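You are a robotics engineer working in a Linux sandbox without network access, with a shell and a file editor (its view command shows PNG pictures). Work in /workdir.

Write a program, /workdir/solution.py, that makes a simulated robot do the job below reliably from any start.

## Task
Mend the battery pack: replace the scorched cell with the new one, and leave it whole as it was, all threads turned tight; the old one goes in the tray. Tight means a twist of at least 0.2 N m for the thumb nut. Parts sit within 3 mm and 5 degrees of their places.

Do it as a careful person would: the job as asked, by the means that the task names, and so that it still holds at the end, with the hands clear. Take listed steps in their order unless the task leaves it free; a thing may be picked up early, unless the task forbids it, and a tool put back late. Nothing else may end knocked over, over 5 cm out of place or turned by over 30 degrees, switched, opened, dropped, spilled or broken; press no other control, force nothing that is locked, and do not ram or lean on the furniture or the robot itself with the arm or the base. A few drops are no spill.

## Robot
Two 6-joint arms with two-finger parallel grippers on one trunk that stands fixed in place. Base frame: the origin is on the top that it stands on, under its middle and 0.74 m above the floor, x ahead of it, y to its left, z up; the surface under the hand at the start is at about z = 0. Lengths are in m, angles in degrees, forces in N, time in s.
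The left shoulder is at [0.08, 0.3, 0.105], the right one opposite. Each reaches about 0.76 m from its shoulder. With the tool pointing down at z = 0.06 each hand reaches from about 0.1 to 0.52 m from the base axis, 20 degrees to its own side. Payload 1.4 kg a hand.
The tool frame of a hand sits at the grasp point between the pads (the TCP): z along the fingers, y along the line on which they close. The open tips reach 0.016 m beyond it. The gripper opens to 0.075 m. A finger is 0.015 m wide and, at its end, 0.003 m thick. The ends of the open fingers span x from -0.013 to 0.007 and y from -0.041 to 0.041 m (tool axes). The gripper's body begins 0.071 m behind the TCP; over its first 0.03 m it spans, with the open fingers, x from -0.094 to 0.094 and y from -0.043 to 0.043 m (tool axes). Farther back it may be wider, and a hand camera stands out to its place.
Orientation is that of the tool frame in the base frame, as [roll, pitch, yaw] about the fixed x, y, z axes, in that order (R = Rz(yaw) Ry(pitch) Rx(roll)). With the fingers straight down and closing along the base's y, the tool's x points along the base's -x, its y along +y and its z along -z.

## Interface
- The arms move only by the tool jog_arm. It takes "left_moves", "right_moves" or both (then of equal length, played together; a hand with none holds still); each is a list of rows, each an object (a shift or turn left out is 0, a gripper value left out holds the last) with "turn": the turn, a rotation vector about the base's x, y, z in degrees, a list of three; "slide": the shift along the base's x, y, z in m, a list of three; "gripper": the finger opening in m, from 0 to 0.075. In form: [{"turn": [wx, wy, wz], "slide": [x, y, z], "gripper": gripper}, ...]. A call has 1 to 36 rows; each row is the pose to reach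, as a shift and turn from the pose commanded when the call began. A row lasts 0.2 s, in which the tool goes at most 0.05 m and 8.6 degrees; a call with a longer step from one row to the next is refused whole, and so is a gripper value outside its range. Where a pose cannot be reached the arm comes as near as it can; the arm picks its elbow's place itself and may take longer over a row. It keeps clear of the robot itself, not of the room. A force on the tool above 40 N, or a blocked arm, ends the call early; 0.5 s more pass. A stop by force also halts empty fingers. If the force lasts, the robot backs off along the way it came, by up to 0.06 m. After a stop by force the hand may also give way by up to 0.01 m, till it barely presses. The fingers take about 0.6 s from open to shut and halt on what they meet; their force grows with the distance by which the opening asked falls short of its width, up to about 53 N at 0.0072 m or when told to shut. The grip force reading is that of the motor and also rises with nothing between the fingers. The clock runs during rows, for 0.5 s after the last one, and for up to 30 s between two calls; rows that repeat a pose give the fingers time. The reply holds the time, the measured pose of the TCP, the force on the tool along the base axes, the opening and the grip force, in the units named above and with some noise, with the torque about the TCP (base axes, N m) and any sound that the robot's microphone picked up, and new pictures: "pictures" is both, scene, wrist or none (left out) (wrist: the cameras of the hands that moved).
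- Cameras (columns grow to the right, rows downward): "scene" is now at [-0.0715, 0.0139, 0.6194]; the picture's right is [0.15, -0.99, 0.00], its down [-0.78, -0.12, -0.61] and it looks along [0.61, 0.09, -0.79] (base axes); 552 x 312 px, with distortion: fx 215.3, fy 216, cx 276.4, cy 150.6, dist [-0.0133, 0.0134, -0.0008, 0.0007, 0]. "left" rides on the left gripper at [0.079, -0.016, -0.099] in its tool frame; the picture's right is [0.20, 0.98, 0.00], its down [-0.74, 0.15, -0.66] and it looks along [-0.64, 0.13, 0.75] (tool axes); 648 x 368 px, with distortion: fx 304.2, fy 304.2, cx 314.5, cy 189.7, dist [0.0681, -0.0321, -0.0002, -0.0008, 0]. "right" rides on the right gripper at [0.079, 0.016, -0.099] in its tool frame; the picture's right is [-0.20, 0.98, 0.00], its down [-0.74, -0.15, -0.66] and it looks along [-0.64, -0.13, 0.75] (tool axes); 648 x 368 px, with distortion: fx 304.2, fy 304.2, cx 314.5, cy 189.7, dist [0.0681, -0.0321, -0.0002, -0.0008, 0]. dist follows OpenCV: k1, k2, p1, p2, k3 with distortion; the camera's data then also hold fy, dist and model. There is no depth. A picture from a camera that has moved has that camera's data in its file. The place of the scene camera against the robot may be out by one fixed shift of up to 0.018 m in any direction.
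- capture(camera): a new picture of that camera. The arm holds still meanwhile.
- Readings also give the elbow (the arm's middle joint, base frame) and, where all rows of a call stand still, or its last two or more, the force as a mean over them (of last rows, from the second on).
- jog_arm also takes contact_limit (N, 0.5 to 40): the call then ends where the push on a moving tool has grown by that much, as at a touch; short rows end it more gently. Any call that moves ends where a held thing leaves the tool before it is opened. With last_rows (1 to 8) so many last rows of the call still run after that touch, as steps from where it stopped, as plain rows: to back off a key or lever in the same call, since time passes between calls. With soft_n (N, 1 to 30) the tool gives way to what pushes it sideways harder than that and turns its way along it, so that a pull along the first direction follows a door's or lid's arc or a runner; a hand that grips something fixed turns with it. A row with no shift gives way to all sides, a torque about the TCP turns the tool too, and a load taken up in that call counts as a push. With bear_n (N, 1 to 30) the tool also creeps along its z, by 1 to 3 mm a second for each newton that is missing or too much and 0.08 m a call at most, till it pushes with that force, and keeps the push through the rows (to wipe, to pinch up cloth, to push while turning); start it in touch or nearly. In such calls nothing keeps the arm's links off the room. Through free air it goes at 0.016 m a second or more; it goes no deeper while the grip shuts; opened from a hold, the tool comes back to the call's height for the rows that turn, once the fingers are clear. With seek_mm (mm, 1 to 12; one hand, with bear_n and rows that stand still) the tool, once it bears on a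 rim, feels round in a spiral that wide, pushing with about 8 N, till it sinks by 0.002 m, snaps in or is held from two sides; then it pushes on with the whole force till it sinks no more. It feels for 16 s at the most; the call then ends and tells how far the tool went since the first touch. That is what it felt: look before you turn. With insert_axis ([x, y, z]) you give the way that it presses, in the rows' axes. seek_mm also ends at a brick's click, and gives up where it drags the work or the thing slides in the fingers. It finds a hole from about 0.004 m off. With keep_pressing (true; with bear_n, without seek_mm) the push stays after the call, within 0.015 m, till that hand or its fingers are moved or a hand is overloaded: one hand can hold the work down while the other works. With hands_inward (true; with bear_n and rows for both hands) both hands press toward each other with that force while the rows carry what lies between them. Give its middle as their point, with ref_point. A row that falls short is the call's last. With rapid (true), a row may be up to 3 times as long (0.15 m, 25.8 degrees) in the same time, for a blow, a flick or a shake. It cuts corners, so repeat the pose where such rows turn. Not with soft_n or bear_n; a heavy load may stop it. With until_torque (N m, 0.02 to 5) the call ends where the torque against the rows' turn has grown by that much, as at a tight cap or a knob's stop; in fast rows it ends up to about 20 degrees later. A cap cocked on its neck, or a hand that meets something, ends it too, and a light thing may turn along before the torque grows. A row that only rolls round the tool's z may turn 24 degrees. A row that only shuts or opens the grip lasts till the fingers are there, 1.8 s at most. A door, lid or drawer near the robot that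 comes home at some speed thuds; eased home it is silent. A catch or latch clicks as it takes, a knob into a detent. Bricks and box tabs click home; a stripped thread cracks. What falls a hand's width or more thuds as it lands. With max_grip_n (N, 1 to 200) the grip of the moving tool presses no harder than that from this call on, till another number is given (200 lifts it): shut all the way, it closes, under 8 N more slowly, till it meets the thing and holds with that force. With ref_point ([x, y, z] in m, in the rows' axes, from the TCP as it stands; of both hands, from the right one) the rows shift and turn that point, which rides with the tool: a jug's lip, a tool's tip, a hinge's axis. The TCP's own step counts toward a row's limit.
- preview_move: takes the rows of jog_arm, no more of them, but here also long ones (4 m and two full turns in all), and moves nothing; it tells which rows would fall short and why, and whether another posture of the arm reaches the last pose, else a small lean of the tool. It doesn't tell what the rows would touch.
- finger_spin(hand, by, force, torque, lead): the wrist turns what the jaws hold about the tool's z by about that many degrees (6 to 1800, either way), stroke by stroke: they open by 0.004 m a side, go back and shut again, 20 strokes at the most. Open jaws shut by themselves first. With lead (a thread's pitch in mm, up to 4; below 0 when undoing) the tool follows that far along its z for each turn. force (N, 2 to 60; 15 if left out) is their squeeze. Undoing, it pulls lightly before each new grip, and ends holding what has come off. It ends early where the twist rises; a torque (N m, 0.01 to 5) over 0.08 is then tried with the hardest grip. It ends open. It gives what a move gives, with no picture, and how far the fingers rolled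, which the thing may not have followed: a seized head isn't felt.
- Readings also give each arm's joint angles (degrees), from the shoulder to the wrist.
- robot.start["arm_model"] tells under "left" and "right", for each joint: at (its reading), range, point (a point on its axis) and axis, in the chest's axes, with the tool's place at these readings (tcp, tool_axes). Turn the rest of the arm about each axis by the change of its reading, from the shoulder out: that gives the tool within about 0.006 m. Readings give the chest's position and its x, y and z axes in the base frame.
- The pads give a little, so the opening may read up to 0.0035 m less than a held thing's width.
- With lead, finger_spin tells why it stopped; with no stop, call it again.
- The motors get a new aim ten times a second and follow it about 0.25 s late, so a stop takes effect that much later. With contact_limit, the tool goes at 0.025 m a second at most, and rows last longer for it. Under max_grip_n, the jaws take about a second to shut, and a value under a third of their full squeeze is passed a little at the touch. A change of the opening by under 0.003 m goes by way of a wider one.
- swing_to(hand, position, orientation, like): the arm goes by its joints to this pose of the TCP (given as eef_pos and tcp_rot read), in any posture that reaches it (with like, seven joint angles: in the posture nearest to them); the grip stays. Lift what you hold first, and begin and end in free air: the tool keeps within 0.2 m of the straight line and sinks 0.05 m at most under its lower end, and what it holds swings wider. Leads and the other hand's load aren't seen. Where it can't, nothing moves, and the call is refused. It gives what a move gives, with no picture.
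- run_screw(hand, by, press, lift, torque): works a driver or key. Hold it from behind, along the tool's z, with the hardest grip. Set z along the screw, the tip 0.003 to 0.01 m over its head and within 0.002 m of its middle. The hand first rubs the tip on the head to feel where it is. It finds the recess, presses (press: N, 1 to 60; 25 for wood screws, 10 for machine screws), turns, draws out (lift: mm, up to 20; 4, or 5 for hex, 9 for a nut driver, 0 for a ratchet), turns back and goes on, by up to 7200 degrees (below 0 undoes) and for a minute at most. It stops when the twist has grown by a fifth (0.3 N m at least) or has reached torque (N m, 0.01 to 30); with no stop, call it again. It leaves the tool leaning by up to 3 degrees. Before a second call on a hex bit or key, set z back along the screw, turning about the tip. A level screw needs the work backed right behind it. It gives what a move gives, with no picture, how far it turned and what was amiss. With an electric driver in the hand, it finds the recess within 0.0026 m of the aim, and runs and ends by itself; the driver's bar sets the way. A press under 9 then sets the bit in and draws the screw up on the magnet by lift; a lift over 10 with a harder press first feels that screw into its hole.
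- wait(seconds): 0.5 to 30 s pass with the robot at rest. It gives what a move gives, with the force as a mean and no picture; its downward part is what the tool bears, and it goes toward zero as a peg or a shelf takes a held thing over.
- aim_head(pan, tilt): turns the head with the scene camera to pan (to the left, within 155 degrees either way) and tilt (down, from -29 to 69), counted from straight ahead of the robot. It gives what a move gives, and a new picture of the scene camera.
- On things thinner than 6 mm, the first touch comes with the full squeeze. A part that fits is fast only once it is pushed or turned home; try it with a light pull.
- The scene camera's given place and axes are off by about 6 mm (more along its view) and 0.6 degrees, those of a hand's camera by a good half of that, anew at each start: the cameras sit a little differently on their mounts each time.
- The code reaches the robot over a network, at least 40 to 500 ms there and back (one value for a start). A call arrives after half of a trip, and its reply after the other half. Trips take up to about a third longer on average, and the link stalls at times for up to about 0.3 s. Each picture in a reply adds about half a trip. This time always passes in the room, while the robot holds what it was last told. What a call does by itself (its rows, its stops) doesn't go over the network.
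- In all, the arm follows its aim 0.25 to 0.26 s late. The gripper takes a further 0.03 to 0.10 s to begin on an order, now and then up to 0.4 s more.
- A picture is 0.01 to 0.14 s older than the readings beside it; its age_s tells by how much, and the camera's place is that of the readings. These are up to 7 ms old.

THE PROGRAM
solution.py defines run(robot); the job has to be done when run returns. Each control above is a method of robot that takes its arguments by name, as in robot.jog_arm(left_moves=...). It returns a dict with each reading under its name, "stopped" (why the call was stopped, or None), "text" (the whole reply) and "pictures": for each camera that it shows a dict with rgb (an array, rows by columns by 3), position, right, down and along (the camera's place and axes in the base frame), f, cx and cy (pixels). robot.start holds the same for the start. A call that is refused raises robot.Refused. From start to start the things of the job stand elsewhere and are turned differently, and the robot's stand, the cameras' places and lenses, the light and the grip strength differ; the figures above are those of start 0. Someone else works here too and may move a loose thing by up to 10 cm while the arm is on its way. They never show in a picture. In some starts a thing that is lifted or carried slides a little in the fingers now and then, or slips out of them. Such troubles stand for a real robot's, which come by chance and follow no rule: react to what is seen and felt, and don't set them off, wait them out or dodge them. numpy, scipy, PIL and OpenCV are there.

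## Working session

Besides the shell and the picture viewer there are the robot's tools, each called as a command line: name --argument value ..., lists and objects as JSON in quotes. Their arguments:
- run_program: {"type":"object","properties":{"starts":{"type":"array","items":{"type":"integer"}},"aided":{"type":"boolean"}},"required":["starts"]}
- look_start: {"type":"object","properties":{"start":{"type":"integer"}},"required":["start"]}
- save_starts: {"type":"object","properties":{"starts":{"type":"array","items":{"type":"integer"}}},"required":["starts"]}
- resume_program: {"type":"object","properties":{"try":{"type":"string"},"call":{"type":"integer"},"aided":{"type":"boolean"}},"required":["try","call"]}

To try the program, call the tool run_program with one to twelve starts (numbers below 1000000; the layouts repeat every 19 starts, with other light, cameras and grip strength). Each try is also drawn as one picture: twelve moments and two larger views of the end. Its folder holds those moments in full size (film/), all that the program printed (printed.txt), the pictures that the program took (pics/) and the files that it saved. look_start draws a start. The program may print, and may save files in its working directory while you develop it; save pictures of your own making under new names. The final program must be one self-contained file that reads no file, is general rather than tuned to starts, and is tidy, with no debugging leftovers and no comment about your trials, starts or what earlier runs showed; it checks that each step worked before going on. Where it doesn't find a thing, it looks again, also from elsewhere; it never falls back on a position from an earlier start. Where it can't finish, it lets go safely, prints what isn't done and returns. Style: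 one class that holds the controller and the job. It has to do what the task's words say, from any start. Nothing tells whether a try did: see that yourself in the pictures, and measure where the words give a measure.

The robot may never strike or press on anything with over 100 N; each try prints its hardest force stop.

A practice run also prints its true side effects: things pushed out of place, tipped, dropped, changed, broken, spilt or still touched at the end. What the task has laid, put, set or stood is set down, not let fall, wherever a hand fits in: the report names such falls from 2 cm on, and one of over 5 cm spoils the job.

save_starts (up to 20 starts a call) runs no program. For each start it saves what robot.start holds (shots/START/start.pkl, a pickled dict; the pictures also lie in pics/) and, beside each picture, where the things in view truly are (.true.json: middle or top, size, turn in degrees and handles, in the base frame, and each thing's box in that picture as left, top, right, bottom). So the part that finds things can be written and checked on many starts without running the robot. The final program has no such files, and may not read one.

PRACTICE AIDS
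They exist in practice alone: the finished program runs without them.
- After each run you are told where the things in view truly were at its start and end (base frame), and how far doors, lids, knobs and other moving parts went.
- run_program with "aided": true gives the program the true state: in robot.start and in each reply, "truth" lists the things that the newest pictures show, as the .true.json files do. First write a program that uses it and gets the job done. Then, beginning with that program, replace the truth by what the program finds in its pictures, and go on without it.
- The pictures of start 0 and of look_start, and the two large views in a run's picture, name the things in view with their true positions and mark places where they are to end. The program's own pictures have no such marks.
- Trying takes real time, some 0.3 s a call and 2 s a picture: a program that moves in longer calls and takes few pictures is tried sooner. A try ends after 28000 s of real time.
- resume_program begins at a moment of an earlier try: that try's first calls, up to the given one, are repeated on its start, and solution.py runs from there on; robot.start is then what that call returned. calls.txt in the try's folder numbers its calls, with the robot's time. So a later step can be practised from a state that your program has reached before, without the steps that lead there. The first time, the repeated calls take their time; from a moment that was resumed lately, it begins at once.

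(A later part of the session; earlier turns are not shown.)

```bash
cd /workdir; ls; ls src tmp runs; wc -l src/*.py
```

```text
pics
runs
shots
solution.py
src
start0
tmp
runs:
002_start1
003_start17
004_start16
005_start16
006_start16
007_start10
007_start15
007_start16
008_start10
008_start16
009_start10
009_start16

src:
ctrl.py
devbase.py
geom.py
job.py
kin.py
model.py
shapes.py
vision.py

tmp:
base.py
d16.pkl
dev.py
e1.py
e2.py
e3.py
e4.py
fake.py
fits.pkl
fits2.pkl
kin.py
m.png
m2.png
m3.png
map.py
mk.py
mont.py
scenes0.png
scenes1.png
t1.py
t2.py
t3.py
t4.py
t5.py
t6.py
t7.py
t8.py
t9.py
tab.py
top.py
tri.py
  317 src/ctrl.py
   49 src/devbase.py
   77 src/geom.py
   76 src/job.py
   57 src/kin.py
   20 src/model.py
   44 src/shapes.py
  236 src/vision.py
  876 total
```

```bash
cd /workdir; cat src/geom.py src/kin.py src/model.py
```

```text
import cv2
import numpy as np
from scipy import ndimage
from scipy.spatial.transform import Rotation
from types import SimpleNamespace as Record

MM, DEG = 0.001, np.pi / 180
X, Y, Z = np.eye(3)


# ---------------------------------------------------------------- rigid motions

def rotation(vector):
    return cv2.Rodrigues(np.asarray(vector, float))[0]


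def rotvec(matrix):
    return Rotation.from_matrix(matrix[:3, :3]).as_rotvec()


def pose(place=(0, 0, 0), turn=np.eye(3)):
    """A frame, or a whole array of them."""
    place = np.asarray(place)
    result = np.zeros(np.broadcast_shapes(place.shape[:-1], turn.shape[:-2]) + (4, 4))
    result[..., :3, :3], result[..., :3, 3], result[..., 3, 3] = turn, place, 1
    return result


def shifted(x=0.0, y=0.0, z=0.0):
    return pose(np.stack(np.broadcast_arrays(x, y, z), -1))


def turned(axis, angle):
    cross = np.cross(np.eye(3), axis)
    angle = np.asarray(angle)[..., None, None]
    return pose(turn=np.eye(3) + np.sin(angle) * cross + (1 - np.cos(angle)) * cross @ cross)


def inverse(frame):
    back = np.swapaxes(frame[..., :3, :3], -1, -2)
    return pose(-(back @ frame[..., :3, 3:])[..., 0], back)


def apply(frame, points):
    return np.asarray(points) @ frame[:3, :3].T + frame[:3, 3]


def nudged(frame, step):
    """The frame shifted by step[:3] and turned about its own origin by step[3:]."""
    return pose(frame[:3, 3] + step[:3], rotation(step[3:]) @ frame[:3, :3])


def raised(frame, height):
    return shifted(z=height) @ frame


def difference(goal, frame):
    """The step that takes frame to goal."""
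    return np.r_[goal[:3, 3] - frame[:3, 3], rotvec(goal[:3, :3] @ frame[:3, :3].T)]


def flat(x, y, yaw=0.0, z=0.0):
    return shifted(x, y, z) @ turned(Z, yaw)


def heading(frame):
    return np.arctan2(frame[..., 1, 0], frame[..., 0, 0])


def spread(*sizes):
    """Standard deviations of a pose, given in mm (three) and degrees (three)."""
    return np.array(sizes) * np.repeat([MM, DEG], 3)


def combine(*values):
    """Every combination of these values, as one flat array for each."""
    return [grid.ravel() for grid in np.meshgrid(*values, indexing="ij")]


# ---------------------------------------------------------------- the arm's geometry

SHOULDER, UPPER_ARM, FOREARM, WRIST = 0.02, 0.264, np.array([0.245, 0, 0.06]), 0.0706
HAND = np.array([0.044, 0, 0.1697])
LIMITS = np.radians([[-145, -85, 8, -85.5, -85, -114], [145, 115, 170, 85.5, 85, 114]])
FRICTION = np.radians([0.28, 0.5, 0.65, 0.38, 0.15, 0.3])
PLAY = np.radians([0.5, 0.25, 0.25, 0.3, 0.35, 0.45])


def links(foot, joints):
    """The frames of the six links and of the tool."""
    frames = [pose(foot)]
    for place, axis, angle in zip(
            (0 * X, SHOULDER * X, UPPER_ARM * Z, FOREARM, WRIST * X, 0 * X), (Z, Y, Y, Y, Z, X),
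            np.moveaxis(joints - [0, 0, np.pi / 2, 0, 0, 0], -1, 0)):
        frames.append(frames[-1] @ pose(place) @ turned(axis, angle))
    return frames[1:] + [frames[-1] @ turned(Y, np.pi / 2) @ pose(HAND)]


def forward(foot, joints):
    return links(foot, joints)[-1]


def levers(foot, joints, point):
    """How each joint shifts (upper rows) and turns (lower rows) a point that rides with the tool."""
    frames = np.array(links(foot, joints)[:6])
    axes = frames[range(6), :3, [2, 1, 1, 1, 2, 0]]
    return np.vstack([np.cross(axes, point - frames[:, :3, 3]).T, axes.T])


def backward(foot, tool):
    """The joint angles for tool frames; NaN beyond the arm's length."""
    x, y, z = np.moveaxis(tool[..., :3, 3] - tool[..., :3, :3] @ HAND - foot, -1, 0)
    turn = np.arctan2(y, x)
    rest = turned(Z, -turn) @ tool @ turned(Y, -np.pi / 2)
    pitch = np.arctan2(-rest[..., 2, 0], rest[..., 0, 0])
    out, up = np.hypot(x, y) - SHOULDER - WRIST * np.cos(pitch), z + WRIST * np.sin(pitch)
    lower = np.linalg.norm(FOREARM)
    cosine = (out ** 2 + up ** 2 - UPPER_ARM ** 2 - lower ** 2) / (2 * UPPER_ARM * lower)
    bend = np.arccos(np.where(abs(cosine) < 1, cosine, np.nan))
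    shoulder = np.arctan2(out, up) - np.arctan2(lower * np.sin(bend), UPPER_ARM + lower * np.cos(bend))
    elbow = bend + np.arctan2(FOREARM[2], FOREARM[0])
    return np.stack([turn, shoulder, elbow, pitch - shoulder - elbow + np.pi / 2,
                     np.arcsin(rest[..., 1, 0].clip(-1, 1)),
                     np.arctan2(-rest[..., 1, 2], rest[..., 1, 1])], -1)


def slack(joints):
    """How far the joints are from their nearest end, in degrees."""
    return np.nan_to_num(np.minimum(joints - LIMITS[0], LIMITS[1] - joints).min(-1) / DEG, nan=-99)


def downward(yaw, lean=0.0):
    """A tool frame, fingers down, whose camera looks along yaw; lean swings the fingers that way."""
    return turned(Z, yaw) @ turned(Y, np.pi - np.asarray(lean))


# ---------------------------------------------------------------- what the parts look like

TABLE, BLACK, METAL, GREEN, TEAL, ORANGE, RED, BROWN, WOOD, SLEEVE = range(10)
# Per paint: log brightness, log red/green and log blue/green, all against the grey bench.
PAINT = np.array([[0, 0, 0], [-1.1, 0, 0], [0, 0, 0], [-0.75, -0.8, -0.5], [-0.6, -0.95, -0.05],
                  [-0.35, 0.7, -0.75], [-0.5, 1.15, -0.1], [-1.0, 0.3, -0.35], [0, 0.25, -0.5],
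                  [-0.7, -0.6, -0.1]])
LEEWAY = np.array([[0.5, 0.15, 0.15], [0.55, 0.2, 0.2], [0.6, 0.15, 0.15], [0.6, 0.3, 0.25],
                   [0.6, 0.4, 0.2], [0.6, 0.25, 0.35], [0.6, 0.35, 0.25], [0.5, 0.25, 0.25],
                   [0.5, 0.15, 0.25], [0.6, 0.7, 0.3]])


def block(x, y, length, width, foot, top, paint):
    return [x * MM, y * MM, length * MM / 2, width * MM / 2, foot * MM, top * MM, paint, 0]


def rod(x, y, diameter, foot, top, paint):
    return [x * MM, y * MM, diameter * MM / 2, diameter * MM / 2, foot * MM, top * MM, paint, 1]
```

```bash
cd /workdir; cat src/shapes.py src/vision.py
```

```text
def lifted(shape, x, z):
    return np.array(shape) + np.array([x, 0, 0, 0, z, z, 0, 0]) * MM


def bounds(shape):
    """One block that holds the whole shape."""
    low, high = (shape[:, :2] - shape[:, 2:4]).min(0), (shape[:, :2] + shape[:, 2:4]).max(0)
    return np.array([[*(low + high) / 2, *(high - low) / 2, shape[:, 4].min(), shape[:, 5].max(), 0, 0]])


# The pack's frame: origin on the bench under its middle, x from the red end on. Sizes in mm.
SLOTS, POSTS = (np.arange(6) - 2.5) * 23, (-82, 82)
CELL_SEAT, LID_SEAT, NUT_SEAT, THREAD = 38.5, 60.5, 75, 5.8
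BASE = np.array([block(0, 0, 195.4, 51.8, 0, 6, BLACK), block(0, 0, 143, 24.7, 6, 29.5, BLACK),
                 block(-94, 0, 4, 44, 6, 6.2, RED)] + [rod(x, 0, 12.8, 6, 60.3, METAL) for x in POSTS]
                + [rod(x, 0, 5, 60.3, 94, METAL) for x in POSTS])
LID = lifted([block(0, 0, 179, 26.7, 60.5, 73, ORANGE), block(0, 0, 181.3, 26.7, 73, 75, GREEN),
              block(0, 3, 43.8, 16.5, 75, 87.6, BLACK), block(-54.1, 2.5, 12.7, 12.7, 75, 83.6, RED),
              block(54.1, 2.5, 12.7, 12.7, 75, 83.6, BLACK)]
             + [rod(x, 2.5, 5, 83.6, 85, METAL) for x in (-54.1, 54.1)]
             + [block(x, -9, 33, 5, 75, 75.2, METAL) for x in (-23, 23)]
             + [block(x, y, 6, 4, 75, 76, BLACK) for x in (-34.7, 34.7) for y in (-0.9, 7.1)], 0, -LID_SEAT)
NUT = np.array([rod(0, 0, 25.2, 4.7, 14.3, METAL), rod(0, 0, 12, 0, 4.7, METAL)])
CELL = np.array([rod(0, 0, 18, -32.5, 21.5, TEAL), rod(0, 0, 18, 21.5, 32.5, RED)])
SCORCHED = np.array([rod(0, 0, 18, -32.5, 32.5, BROWN)])
TRAY = np.array([block(0, 0, 130, 100, 0, 4, RED)] + [block(x, 0, 3, 100, 4, 35, RED) for x in (-63.5, 63.5)]
                + [block(0, y, 130, 3, 4, 35, RED) for y in (-48.5, 48.5)])
HOLDER = np.array([block(0, 0, 224, 56, 0, 24, WOOD)])
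LEAFLET = np.array([block(0, (foot / 265 * 135 - 0) / 2, 420, 193 - foot / 265 * 135, foot, foot + 44.2, BLACK)
                    for foot in np.arange(6) * 44.2])

# A finger's outline in the tool's frame, y counted outward from its pad, and the hand's bulk.
FINGER = np.array([[-39.6, 1.35, -23.7], [-6.1, -0.55, 13], [7.6, 0.2, 16], [6.25, 2.6, 15.8],
                   [6.35, 7.45, -11.85], [6.6, 24, -51.8]]) * MM
FINGER_ROOT = np.array([[-85, 4, -70], [-85, 26, -70], [7, 4, -63], [7, 26, -63]]) * MM
CARRIAGE = np.array([[x, y, z] for x in (10, -40) for y in (-24, 38) for z in (-64, -70)]) * MM
HULL = np.array(
    [[x, y * half, z] for z, back, front, half, count in (
        (16, -6, 7, 22, 2), (0, -18, 7, 24, 3), (-16, -33, 7, 28, 3), (-34, -50, 7, 36, 4),
        (-52, -70, 7, 45, 5), (-71, -94, 10, 47, 5), (-85, 95, 95, 40, 1), (-104, -90, 112, 45, 7),
        (-135, -85, 85, 40, 5), (-170, -85, -5, 40, 2), (-205, -85, -5, 40, 2))
     for x in np.linspace(back, front, count) for y in (-1, 0, 1)]) * MM


# ---------------------------------------------------------------- fitting shapes to pictures

def develop(picture, frame):
    """A picture freed of distortion and colour cast, with its camera's frame."""
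    lens = np.array([[picture["f"], 0, picture["cx"]],
                     [0, picture.get("fy", picture["f"]), picture["cy"]], [0, 0, 1]])
    height, width = picture["rgb"].shape[:2]
    maps = cv2.initUndistortRectifyMap(lens, np.asarray(picture.get("dist", np.zeros(5)), float),
                                       None, lens, (width, height), cv2.CV_32FC1)
    rgb = cv2.remap(picture["rgb"].astype(np.float32), *maps, cv2.INTER_CUBIC).clip(0) + 8
    seen = (maps[0] > 1) & (maps[0] < width - 2) & (maps[1] > 1) & (maps[1] < height - 2)
    pixels = rgb[::4, ::4][seen[::4, ::4]]
    light = pixels.mean(1)
    pixels = pixels[(light > np.percentile(light, 35)) & (np.ptp(pixels, axis=1) < 0.4 * light)]
    rgb /= np.median(pixels, axis=0)
    return Record(rgb=rgb, tone=tones(cv2.GaussianBlur(rgb, (0, 0), 0.7)), lens=lens, seen=seen,
                  frame=frame)


def tones(rgb):
    return np.log(np.stack([rgb.mean(-1), rgb[..., 0] / rgb[..., 1], rgb[..., 2] / rgb[..., 1]], -1))


def likeness(tone, paint):
    off = (tone - PAINT[paint]) / LEEWAY[paint]
    off[..., 0] *= np.where(off[..., 0] < 0, 0.7, 1)
    return np.exp(-0.5 * (off ** 2).sum(-1))


def project(view, points):
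    local = apply(inverse(view.frame), points)
    depth = np.maximum(local[..., 2:], 0.005)
    return local[..., :2] / depth * np.diag(view.lens)[:2] + view.lens[:2, 2]


def rays(view, pixels):
    plane = (np.asarray(pixels) - view.lens[:2, 2]) / np.diag(view.lens)[:2]
    return np.concatenate([plane, np.ones_like(plane[..., :1])], -1) @ view.frame[:3, :3].T


def on_level(view, pixels, height):
    way = rays(view, pixels)
    return view.frame[:3, 3] + way * (height - view.frame[2, 3]) / np.minimum(way[..., 2:], -1e-3)


def sample(image, pixels):
    grid = pixels.reshape(-1, 2).T[::-1]
    layers = image.reshape(*image.shape[:2], -1)
    values = [ndimage.map_coordinates(layers[..., k], grid, np.float32, order=1)
              for k in range(layers.shape[2])]
    return np.stack(values, -1).reshape(*pixels.shape[:-1], *image.shape[2:])


def visible(view, pixels):
    index = np.rint(pixels).astype(int)
    inside = index.clip(0, np.array(view.seen.shape[::-1]) - 1)
    return view.seen[inside[..., 1], inside[..., 0]] & (index == inside).all(-1)


def cast(view, bodies, pixels):
    """Depth, paint and body number of what the pixels would show of (shape, frame) bodies."""
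    depth = np.full(len(pixels), 9.0)
    paint, owner = np.full(len(pixels), TABLE), np.full(len(pixels), -1)
    for number, (shape, frame) in enumerate(bodies):
        eye = apply(inverse(frame), view.frame[:3, 3])
        way = (rays(view, pixels) @ frame[:3, :3])[:, None] + 1e-12
        start = eye[:2] - shape[:, :2]
        sides = (np.stack([-shape[:, 2:4], shape[:, 2:4]]) - start)[:, None] / way[..., :2]
        enter, leave = sides.min(0).max(-1), sides.max(0).min(-1)
        square = (way[..., :2] ** 2).sum(-1)
        middle = -(way[..., :2] * start).sum(-1) / square
        chord = middle ** 2 - ((start ** 2).sum(-1) - shape[:, 2] ** 2) / square
        half = np.where(chord > 0, np.sqrt(np.abs(chord)), -1)
        enter = np.where(shape[:, 7] > 0, middle - half, enter)
        leave = np.where(shape[:, 7] > 0, middle + half, leave)
        levels = (shape[:, 4:6].T - eye[2])[:, None] / way[..., 2]
        enter, leave = np.maximum(enter, levels.min(0)), np.minimum(leave, levels.max(0))
        enter = np.where((enter < leave) & (enter > 0), enter, 9.0)
        nearer = enter.min(1) < depth
        depth[nearer] = enter.min(1)[nearer]
        paint[nearer] = shape[enter.argmin(1), 6][nearer]
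        owner[nearer] = number
    return depth, paint, owner


def outline(shape, eye, step):
    """Points on the edges of a shape, their directions and their solids, in the shape's frame."""
    points, ways, solids = [], [], []
    for number, (x, y, a, b, foot, top, _, is_round) in enumerate(shape):
        lines = []
        if is_round:
            angle = np.linspace(0, 2 * np.pi, max(10, int(2 * np.pi * a / step)), endpoint=False)
            ring = np.stack([np.cos(angle), np.sin(angle), 0 * angle], -1)
            for level in (foot, top):
                points.append(ring * a + [x, y, level])
                ways.append(np.cross(Z, ring))
            offset = eye[:2] - [x, y]
            half = np.arccos(min(1, a / max(np.hypot(*offset), 1e-6)))
            corners = [(x + a * np.cos(t), y + a * np.sin(t))
                       for t in np.arctan2(offset[1], offset[0]) + np.array([-half, half])]
        else:
            corners = [(x - a, y - b), (x + a, y - b), (x + a, y + b), (x - a, y + b)]
            lines = [((*corners[k - 1], level), (*corners[k], level))
                     for k in range(4) for level in ((top,) if top - foot < MM else (foot, top))]
        for begin, end in np.array(lines + [((*c, foot), (*c, top)) for c in corners]):
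            length = np.linalg.norm(end - begin)
            margin = min(2 * MM, length / 4)
            along = np.linspace(margin, length - margin, int(length / step))
            points.append(begin + along[:, None] * (end - begin) / length)
            ways.append(np.tile((end - begin) / length, (len(along), 1)))
        solids += [number] * (sum(map(len, points)) - len(solids))
    return np.vstack(points), np.vstack(ways), np.array(solids)


def normals(view, points, ways):
    pixels = project(view, points)
    along = project(view, points + ways * 1e-4) - pixels
    along /= np.linalg.norm(along, axis=1, keepdims=True) + 1e-12
    return pixels, along[:, ::-1] * [1, -1]


def borders(view, shape, frame, others):
    """The visible borders between two paints: points, directions and the paints at both sides."""
    eye = apply(inverse(frame), view.frame[:3, 3])
    step = 3.5 * np.linalg.norm(eye - [0, 0, shape[:, 5].max()]) / view.lens[0, 0]
    points, ways, solids = outline(shape, eye, step)
    pixels, across = normals(view, apply(frame, points), ways @ frame[:3, :3].T)
    keep = visible(view, pixels + 3 * across) & visible(view, pixels - 3 * across)
    points, ways, solids, pixels, across = (a[keep] for a in (points, ways, solids, pixels, across))
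    probes = pixels + np.array([-2.5, -0.3, 0.3, 2.5])[:, None, None] * across
    depth, paint, owner = (a.reshape(4, -1) for a in
                           cast(view, [(shape, frame)] + list(others), probes.reshape(-1, 2)))
    own = apply(inverse(view.frame) @ frame, points)[:, 2]
    touch = (np.abs(depth - own) < 0.025 * own) & (paint == shape[solids, 6]) & (owner == 0)
    keep = ((touch[1] | touch[2]) & (depth[1:3].min(0) > 0.975 * own) & (paint[1] != paint[2])
            & (paint[0] == paint[1]) & (paint[2] == paint[3]))
    return Record(points=points[keep], ways=ways[keep], paints=paint[1:3, keep], solids=solids[keep])


def match(view, pixels, across, paints, reach):
    """Per border point: how far off the likeliest edge lies, in pixels, and how sure that is."""
    offsets = np.arange(-reach - 3, reach + 4.0)
    line = pixels[:, None] + offsets[:, None] * across[:, None]
    along = (across[:, ::-1] * [1, -1])[:, None]
    profile = sum(sample(view.rgb, line + k * along) for k in (-1, 0, 1)) / 3 + 1e-3
    tone = tones(profile)
    colour = np.exp(np.stack([PAINT[:, 1], 0 * PAINT[:, 1], PAINT[:, 2]], -1))
    colour *= (np.exp(PAINT[:, 0]) / colour.mean(1))[:, None]
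    change = colour[paints[1]] - colour[paints[0]]
    grey = np.isin(paints, (TABLE, METAL)).all(0)
    change[grey] = 1
    change /= np.linalg.norm(change, axis=1, keepdims=True)
    slope = ((profile[:, 4:-2] - profile[:, 2:-4]) * change[:, None]).sum(-1)
    slope[grey] = np.abs(slope[grey])
    peak = np.zeros(slope.shape, bool)
    peak[:, 1:-1] = (slope[:, 1:-1] >= slope[:, :-2]) & (slope[:, 1:-1] > slope[:, 2:])
    strength = (np.maximum(slope, 0) / (0.3 + 0.7 * profile[:, 3:-3].mean(-1).clip(0, 1))) ** 2
    sides = (likeness(tone[:, 1:-5], paints[0][:, None]) + 0.05) \
        * (likeness(tone[:, 5:-1], paints[1][:, None]) + 0.05)
    clear = visible(view, line[:, 1:-5]) & visible(view, line[:, 5:-1])
    score = peak * clear * strength / (strength + 0.12 ** 2) * sides ** 0.5
    best = (score * np.exp(-0.7 * (offsets[3:-3] / reach) ** 2)).argmax(1).clip(1, 2 * reach - 1)
    row = np.arange(len(best))
    before, at, after = (slope[row, best + k] for k in (-1, 0, 1))
    fine = (0.5 * (before - after) / np.minimum(before - 2 * at + after, -1e-6)).clip(-0.5, 0.5)
    return best - reach + fine, score[row, best]


def fit(view, shape, guess, doubt, others=(), reaches=(9, 6, 4, 3, 2), start=None, edges=None):
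    """Moves a shape from a guess, as far as the doubt allows, till its edges meet the picture's."""
    frame = guess if start is None else start
    belief = np.diag(doubt ** -2.0) if doubt.ndim == 1 else np.linalg.inv(doubt)
    result = Record(frame=frame, support=0.0, count=0, certainty=np.zeros((6, 6)))
    for reach in reaches:
        found = edges or borders(view, shape, frame, others)
        if len(found.points) < 8:
            break
        pixels, across = normals(view, apply(frame, found.points), found.ways @ frame[:3, :3].T)
        offset, sure = match(view, pixels, across, found.paints, reach)
        goal = pixels + offset[:, None] * across
        for tolerance in (1.5, 1.0, 0.7, 0.6):
            now = project(view, apply(frame, found.points))
            miss = ((goal - now) * across).sum(1)
            slopes = np.stack([((project(view, apply(nudged(frame, 1e-5 * e), found.points)) - now)
                                * across).sum(1) / 1e-5 for e in np.eye(6)], 1)
            weight = sure * (1 - (miss / (tolerance * reach + 0.3)).clip(-1, 1) ** 2) ** 2 \
                / (0.4 * reach + 0.4) ** 2
            certainty = slopes.T @ (weight[:, None] * slopes)
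            frame = nudged(frame, np.linalg.solve(
                certainty + belief, slopes.T @ (weight * miss) + belief @ difference(guess, frame)))
        good = (sure > 0.15) & (np.abs(miss) < 1)
        result = Record(frame=frame, support=good.mean(), count=good.sum(), certainty=certainty,
                        edges=found, goal=goal, across=across, sure=sure, miss=miss)
    return result


def search(view, shape, guess, span, turns=(0,), others=()):
    """The place on the level near a guess where the shape's paints match best, and that match."""
    best, place = -1.0, guess
    size = np.linalg.norm(guess[:3, 3] - view.frame[:3, 3]) / view.lens[0, 0]
    blurred = cv2.GaussianBlur(view.tone, (0, 0), 1.0)
    maps = {}
    for turn in turns:
        frame = nudged(guess, np.r_[0, 0, 0, Z * turn])
        corners = project(view, apply(frame, outline(shape, Z, 0.004)[0]))
        low, high = corners.min(0) - 5, corners.max(0) + 5
        pixels = low + np.random.default_rng(0).random((1500, 2)) * (high - low)
        depth, paint, owner = cast(view, [(shape, frame)] + list(others), pixels)
        points = view.frame[:3, 3] + rays(view, pixels) * depth[:, None]
        points[owner < 0] = on_level(view, pixels[owner < 0], 0)
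        groups = [np.nonzero((paint == p) & (owner <= 0))[0][:60] for p in range(len(PAINT))]
        centre = np.zeros(3)
        for reach, step in ((span, max(4 * size, span / 12)), (max(4 * size, span / 12), 1.5 * size)):
            axis = np.arange(-np.ceil(reach / step), np.ceil(reach / step) + 1) * step
            shifts = centre + np.stack(np.meshgrid(axis, axis, [0]), -1).reshape(-1, 3)
            total, weight = 0, 0
            for p, group in enumerate(groups):
                if len(group) < 3:
                    continue
                if p not in maps:
                    maps[p] = np.where(view.seen, likeness(blurred, p), 0.25)
                at = project(view, points[group] + shifts[:, None])
                value = np.where(visible(view, at), sample(maps[p], at), 0.25)
                total, weight = total + value.mean(1) * len(group) ** 0.5, weight + len(group) ** 0.5
            score = total / max(weight, 1) + np.zeros(len(shifts))
            centre = shifts[score.argmax()]
        if score.max() > best:
            best, place = score.max(), nudged(frame, np.r_[centre, 0, 0, 0])
    return place, best


def camera_frame(picture):
    axes = np.stack([picture["right"], picture["down"], picture["along"]], 1)
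    return pose(picture["position"], Rotation.from_matrix(axes).as_matrix())
```

```bash
cd /workdir; cat src/ctrl.py
```

```text
def finger_edges(gap):
    """The outline of both fingers' ends as the hand's camera sees it, in the tool's frame."""
    points, ways = [], []
    for side in (-1, 1):
        corners = (FINGER + [0, gap / 2, 0]) * [1, side, 1]
        for first, count in ((0, 30), (1, 5), (3, 16), (4, 24)):
            span = corners[first + 1] - corners[first]
            points.append(corners[first] + np.linspace(0.12, 0.88, count)[:, None] * span)
            ways.append(np.tile(-side * span / np.linalg.norm(span), (count, 1)))
    points = np.vstack(points)
    return Record(points=points, ways=np.vstack(ways),
                  paints=np.repeat([[TABLE], [BLACK]], len(points), 1))


def distance(shape, points):
    """How far points lie outside a shape; negative inside."""
    nearest = np.inf
    for x, y, a, b, foot, top, _, is_round in shape:
        u, v, w = np.abs(points[..., 0] - x), np.abs(points[..., 1] - y), points[..., 2]
        gaps = ([np.hypot(u, v) - a] if is_round else [u - a, v - b]) + [np.maximum(foot - w, w - top)]
        gaps = np.array(gaps)
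        nearest = np.minimum(nearest, np.linalg.norm(gaps.clip(0), axis=0) + gaps.max(0).clip(None, 0))
    return nearest


def skin(shape):
    """Points spread over the block that holds a shape."""
    x, y, a, b, foot, top = bounds(shape)[0, :6]
    spans = [np.linspace(low, high, int((high - low) / 0.03) + 2)
             for low, high in ((x - a, x + a), (y - b, y + b), (foot, top))]
    return np.stack(combine(*spans), -1)


def scatter(frames, points):
    """The points as each of many frames holds them."""
    return points @ np.swapaxes(frames[..., :3, :3], -1, -2) + frames[..., None, :3, 3]


class Trouble(Exception):
    """A step didn't work out."""


class PackMender:
    """Drives one arm, by sight of its hand camera, through the exchange of the cell."""

    def __init__(self, robot):
        self.robot, self.reply = robot, robot.start
        self.side = None
        self.pack = None
        self.fitted = {"base": BASE, "lid": lifted(LID, 0, LID_SEAT)}
        self.fitted.update({f"nut {k}": lifted(NUT, x, NUT_SEAT) for k, x in enumerate(POSTS)})
        self.fitted.update({f"cell {k}": np.array([rod(x, 0, 18, 29.5, 71, SLEEVE)]) for k, x in enumerate(SLOTS)})
        self.things = {}
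        self.held = None

    # ------------------------------------------------------------ the arm

    def use(self, side):
        """Takes this arm as the working one, knowing nothing yet of its errors."""
        self.side, self.foot = side, self.foot_of(side)
        self.offsets, self.play, self.shift = np.zeros(6), np.zeros(6), np.zeros(3)
        ties = np.eye(12)
        ties[6:9, :6] = -levers(self.foot, self.joints(), self.reading("eef_pos"))[:3]
        sizes = np.r_[np.radians([0.01, 0.8, 0.8, 3, 2, 3]), 0.002, 0.002, 0.002, 0.05, 0.05, 0.5]
        self.doubt = ties @ np.diag(sizes ** 2) @ ties.T
        self.mount = inverse(self.read_tool(side)) @ camera_frame(self.robot.start["pictures"][side])
        self.mount_doubt = np.diag(spread(4, 4, 4, 0.4, 0.4, 0.4) ** 2)

    def foot_of(self, side):
        return np.array(self.reply["chest position"]) + [0.06, 0.3 if side == "left" else -0.3, 0]

    def call(self, control, **arguments):
        self.reply = {**self.reply, **getattr(self.robot, control)(**arguments)}
        return self.reply

    def reading(self, name):
        return self.reply[f"{self.side}_{name}"]

    def read_tool(self, side):
        turn = Rotation.from_euler("xyz", self.reply[f"{side}_tcp_rot"], degrees=True)
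        return pose(self.reply[f"{side}_eef_pos"], turn.as_matrix())

    def joints(self):
        return backward(self.foot, self.read_tool(self.side))

    def tool_at(self, joints):
        return forward(self.foot + self.shift, joints + self.offsets + self.play)

    def tool(self):
        """Where the tool truly is, as far as the pictures have told."""
        return self.tool_at(self.joints())

    def joints_for(self, tool):
        return backward(self.foot + self.shift, tool) - self.offsets - self.play

    def over(self, place, roll):
        """The tool pointing down at places, with the arm's last joint at these angles."""
        yaw = np.arctan2(place[..., 1] - self.foot[1], place[..., 0] - self.foot[0]) - roll
        for _ in range(4):
            yaw = yaw + np.nan_to_num(self.joints_for(pose(place) @ downward(yaw))[..., 5] - roll)
        return pose(place) @ downward(yaw)

    def eased(self, tool):
        """The tool leaned outward about its tip as far as the wrist needs."""
        out = tool[:3, 3] - self.foot
        tools = turned(np.cross(out, Z) / np.hypot(*out[:2]), np.arange(0, 60, 2) * DEG) @ pose(turn=tool[:3, :3])
        tools[:, :3, 3] = tool[:3, 3]
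        return tools[np.argmax(slack(self.joints_for(tools)) > 0)]

    def follow(self, *parts, grip=None, **options):
        """Plays paths of joint angles, each led by the joints' friction, and openings between them."""
        last = aim = self.joints()
        start, rows = forward(self.foot, last), []
        longest = np.array([0.048, 0.147]) * (3 if options.get("rapid") else 1)
        for part in parts:
            if np.isscalar(part):
                rows.append((rows[-1][0] if rows else np.zeros(6), part))
                continue
            steps = np.diff(part, axis=0, prepend=[last])
            lead = FRICTION * np.tanh(steps * len(part) ** 0.5 / (0.12 * DEG))
            for goal in list(part + lead) + [part[-1] + lead[-1], part[-1]]:
                step = difference(forward(self.foot, goal), forward(self.foot, aim))
                count = int((np.linalg.norm(step.reshape(2, 3), axis=1) / longest).max()) + 1
                rows += [(difference(tool, start), grip)
                         for tool in forward(self.foot, np.linspace(aim, goal, count + 1)[1:])]
                aim, grip = goal, None
            last = part[-1]
        done = np.zeros(6)
        for first in range(0, len(rows), 36):
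            moves = []
            for shift, opening in rows[first:first + 36]:
                turn = rotvec(rotation(shift[3:]) @ rotation(done[3:]).T)
                moves.append({"slide": (shift[:3] - done[:3]).tolist(), "turn": (turn / DEG).tolist()})
                if opening is not None:
                    moves[-1]["gripper"] = opening
            done = shift
            if self.call("jog_arm", **{f"{self.side}_moves": moves}, **options)["stopped"]:
                return False
        return True

    def line(self, begin, end, pace=0.015):
        """Joint angles that take the tool straight from one frame to another."""
        step = difference(end, begin)
        count = int(max(np.linalg.norm(step[:3]) / pace, np.linalg.norm(step[3:]) / (6 * DEG))) + 1
        return self.joints_for(np.array([nudged(begin, step * (k + 1) / count) for k in range(count)]))

    def arc(self, begin, end):
        """Joint angles that lead evenly from one posture to another."""
        tools = forward(self.foot, np.linspace(begin, end, 9))
        steps = np.array([difference(b, a) for a, b in zip(tools, tools[1:])]).reshape(-1, 2, 3)
        count = int(8 * (np.linalg.norm(steps, axis=2) / [0.03, 7 * DEG]).max()) + 1
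        return np.linspace(begin, end, count + 1)[1:]

    def move(self, goal, pace=0.015, **options):
        path = self.line(self.tool(), goal, pace)
        if slack(path).min() < -2:
            raise Trouble("a place is out of the arm's reach")
        return self.follow(path, **options)

    def settle(self, goal, within=0.7 * MM, tries=2):
        """Works off what friction has left between the tool and its goal."""
        for _ in range(tries):
            miss = difference(goal, self.tool())
            if np.linalg.norm(miss[:3]) < within and np.linalg.norm(miss[3:]) < within / 0.08:
                break
            self.move(goal)

    def grip(self, width, force=200):
        self.follow(width, width, max_grip_n=force)
        return self.reading("finger_gap")

    # ------------------------------------------------------------ keeping clear

    def obstacles(self, ignore=()):
        """The (shape, frame) bodies that stand on the bench, the robot's own included."""
        bodies = [(thing.shape if name == "leaflet" else bounds(thing.shape), thing.frame)
                  for name, thing in self.things.items() if name not in ignore]
        if "pack" not in ignore:
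            bodies.append((bounds(BASE), self.pack))
        stand = [rod(0, 0, 60, 0, 620, BLACK), block(0, 0, 100, 100, 0, 10, BLACK)]
        for y in (-300, 300):
            stand += [rod(60, y, 100, 0, 300, BLACK), block(60, y, 70, 200, 0, 8, BLACK)]
        idle = np.array([block(-43, 0, 104, 130, -230, 16, BLACK), block(60, 0, 104, 80, -140, -85, BLACK)])
        return bodies + [(np.array(stand), np.eye(4)),
                         (idle, self.read_tool("left" if self.side == "right" else "right"))]

    def room(self, frames, points, ignore=()):
        """For each frame, how near the points that it carries come to anything."""
        cloud = scatter(frames, points)
        return np.min([distance(shape, apply(inverse(frame), cloud)).min(-1)
                       for shape, frame in self.obstacles(ignore)], axis=0)

    def rate(self, tools, ignore=(), rise=0.025):
        """How well the hand fits in at each of these frames: its room in m, negative if it doesn't."""
        margin = np.minimum(slack(self.joints_for(tools)), slack(self.joints_for(raised(tools, rise))))
        score = np.full(len(tools), -1.0)
        fits = margin > 1
        fits[fits] = scatter(tools[fits], HULL[HULL[:, 2] < -0.03])[..., 2].min(-1) > 0.008
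        score[fits] = self.room(tools[fits], HULL, ignore).clip(None, 0.04) * (margin[fits] / 8).clip(0.5, 1)
        return score

    def travel(self, goal, **options):
        """Takes the hand, and what it holds, to a goal on the way that keeps best clear."""
        self.play = np.zeros(6)
        start, end = self.tool(), self.joints_for(goal)
        if slack(end) < -1:
            raise Trouble("a place is out of the arm's reach")
        points = HULL if self.held is None else np.vstack([HULL, apply(self.held.frame, skin(self.held.shape))])
        ways = []
        for height in (0, 0.05, 0.08, 0.11, 0.14, 0.17, 0.2):
            tops = [self.eased(raised(tool, max(0, height - tool[2, 3]))) for tool in (start, goal)]
            high = self.joints_for(np.array(tops))
            middle = self.tool_at(high.mean(0))
            inward = (self.foot - middle[:3, 3]) * [1, 1, 0]
            for tuck in (0, 0.2, 0.4):
                via = [self.joints_for(self.eased(pose(inward * tuck) @ middle))] if tuck else []
                stops = [high[0], *via, high[1]]
                if not np.isfinite(stops).all():
                    continue
                parts = [self.line(start, tops[0], 0.025)] if height > start[2, 3] else []
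                parts += [self.arc(a, b) for a, b in zip(stops, stops[1:])]
                parts += [self.line(tops[1], goal, 0.025)] if height > goal[2, 3] else []
                path = np.vstack(parts)
                if slack(path).min() < -2:
                    continue
                tools = self.tool_at(np.linspace(np.vstack([self.joints(), path[:-1]]), path, 3)[1:])
                room = np.minimum(self.room(tools, points), scatter(tools, points)[..., 2].min(-1) + 0.01)
                ways.append((((0.025 - room).clip(0) ** 2).sum() / 0.005 ** 2 + len(path), room.min(), path))
        if not ways:
            raise Trouble("the arm finds no way to a place")
        _, room, path = min(ways, key=lambda way: way[0])
        self.last_room = room
        if not self.follow(path, **options):
            raise Trouble(f"the hand was stopped on its way ({self.reply['stopped']})")

    # ------------------------------------------------------------ the hand's camera

    def look(self, calibrate=False):
        """A picture of the hand's camera, with the fingers masked out."""
        view = develop(self.call("capture", camera=self.side)["pictures"][self.side], self.mount)
        gap = self.reading("finger_gap")
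        if calibrate:
            self.calibrate(view, gap)
        hidden = np.zeros(view.seen.shape, np.uint8)
        mirror = -1 if self.side == "left" else 1
        hulls = [(hull + [0, gap / 2, 0]) * [1, side, 1] for side in (-1, 1)
                 for hull in (FINGER[:5], np.vstack([FINGER[[0, 4, 5]], FINGER_ROOT]))]
        for hull in hulls + [(CARRIAGE - [0, gap / 2, 0]) * [1, mirror, 1]]:
            cv2.fillConvexPoly(hidden, cv2.convexHull(np.rint(project(view, hull)).astype(np.int32)), 1)
        view.seen &= cv2.dilate(hidden, np.ones((3, 3))) == 0
        view.frame = self.tool() @ self.mount
        return view

    def calibrate(self, view, gap):
        """Learns from the fingers' outline how the camera sits on the hand."""
        found = fit(view, None, np.eye(4), self.mount_doubt, edges=finger_edges(gap),
                    reaches=(26, 18, 12, 8, 5, 3, 2, 2))
        if found.support > 0.6:
            self.mount = view.frame = inverse(found.frame) @ self.mount
            self.mount_doubt = np.linalg.inv(np.linalg.inv(self.mount_doubt) + found.certainty)

    def register(self, view, found):
        """Kalman step: a fit of the pack corrects the arm's errors and the pack's place."""
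        joints = self.joints() + self.offsets
        seen = inverse(view.frame) @ found.frame
        level = np.eye(6)[:, [0, 1, 5]]
        state = np.zeros(18)
        prior = np.zeros((18, 18))
        prior[:12, :12], prior[12:, 12:] = self.doubt, np.diag(PLAY ** 2)
        noise = np.linalg.inv(found.certainty + np.diag(spread(20, 20, 20, 9, 9, 9) ** -2))
        for _ in range(3):
            posture = self.foot + self.shift + state[6:9], joints + state[:6] + state[12:]
            pack = nudged(self.pack, level @ state[9:12])
            turns = -levers(*posture, pack[:3, 3])
            slopes = np.hstack([turns, -np.eye(6, 3), level, turns])
            miss = difference(forward(*posture) @ self.mount @ seen, pack) + slopes @ state
            gain = prior @ slopes.T @ np.linalg.inv(slopes @ prior @ slopes.T + noise)
            state = gain @ miss
        self.doubt = (prior - gain @ slopes @ prior)[:12, :12]
        self.offsets, self.shift, self.play = self.offsets + state[:6], self.shift + state[6:9], state[12:]
        self.pack = nudged(self.pack, level @ state[9:12])
        view.frame = self.tool() @ self.mount

    def unsettle(self, shift, turn):
        """The pack may have moved by about so much."""
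        self.doubt[9:, 9:] += np.diag([shift, shift, turn * DEG]) ** 2

    def pack_shape(self):
        return np.vstack(list(self.fitted.values()))

    def load(self):
        """What the hand holds, as a list of (shape, frame) bodies."""
        return [(self.held.shape, self.tool() @ self.held.frame)] if self.held else []

    def fit_pack(self, view, span=0.012):
        """The best of several fits of the pack to a picture."""
        shape, best = self.pack_shape(), None
        for start in ((0, 0), None, (8, 0), (-8, 0), (0, 8), (0, -8), (16, 0), (-16, 0)):
            if start is None:
                begin = search(view, shape, self.pack, span, np.radians([-5, 0, 5]), self.load())[0]
            else:
                begin = self.pack @ shifted(*np.array(start) * MM)
            found = fit(view, shape, self.pack, spread(12, 12, 6, 3, 3, 5), self.load(), start=begin)
            best = found if best is None or found.support > best.support else best
            if best.support > 0.74:
                break
        return best

    def watch_pack(self, span=0.012, **options):
        """Takes a picture and learns from it where the pack is."""
        view = self.look(**options)
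        found = self.fit_pack(view, span)
        if found.support > 0.6:
            self.register(view, found)
        return view, found
```

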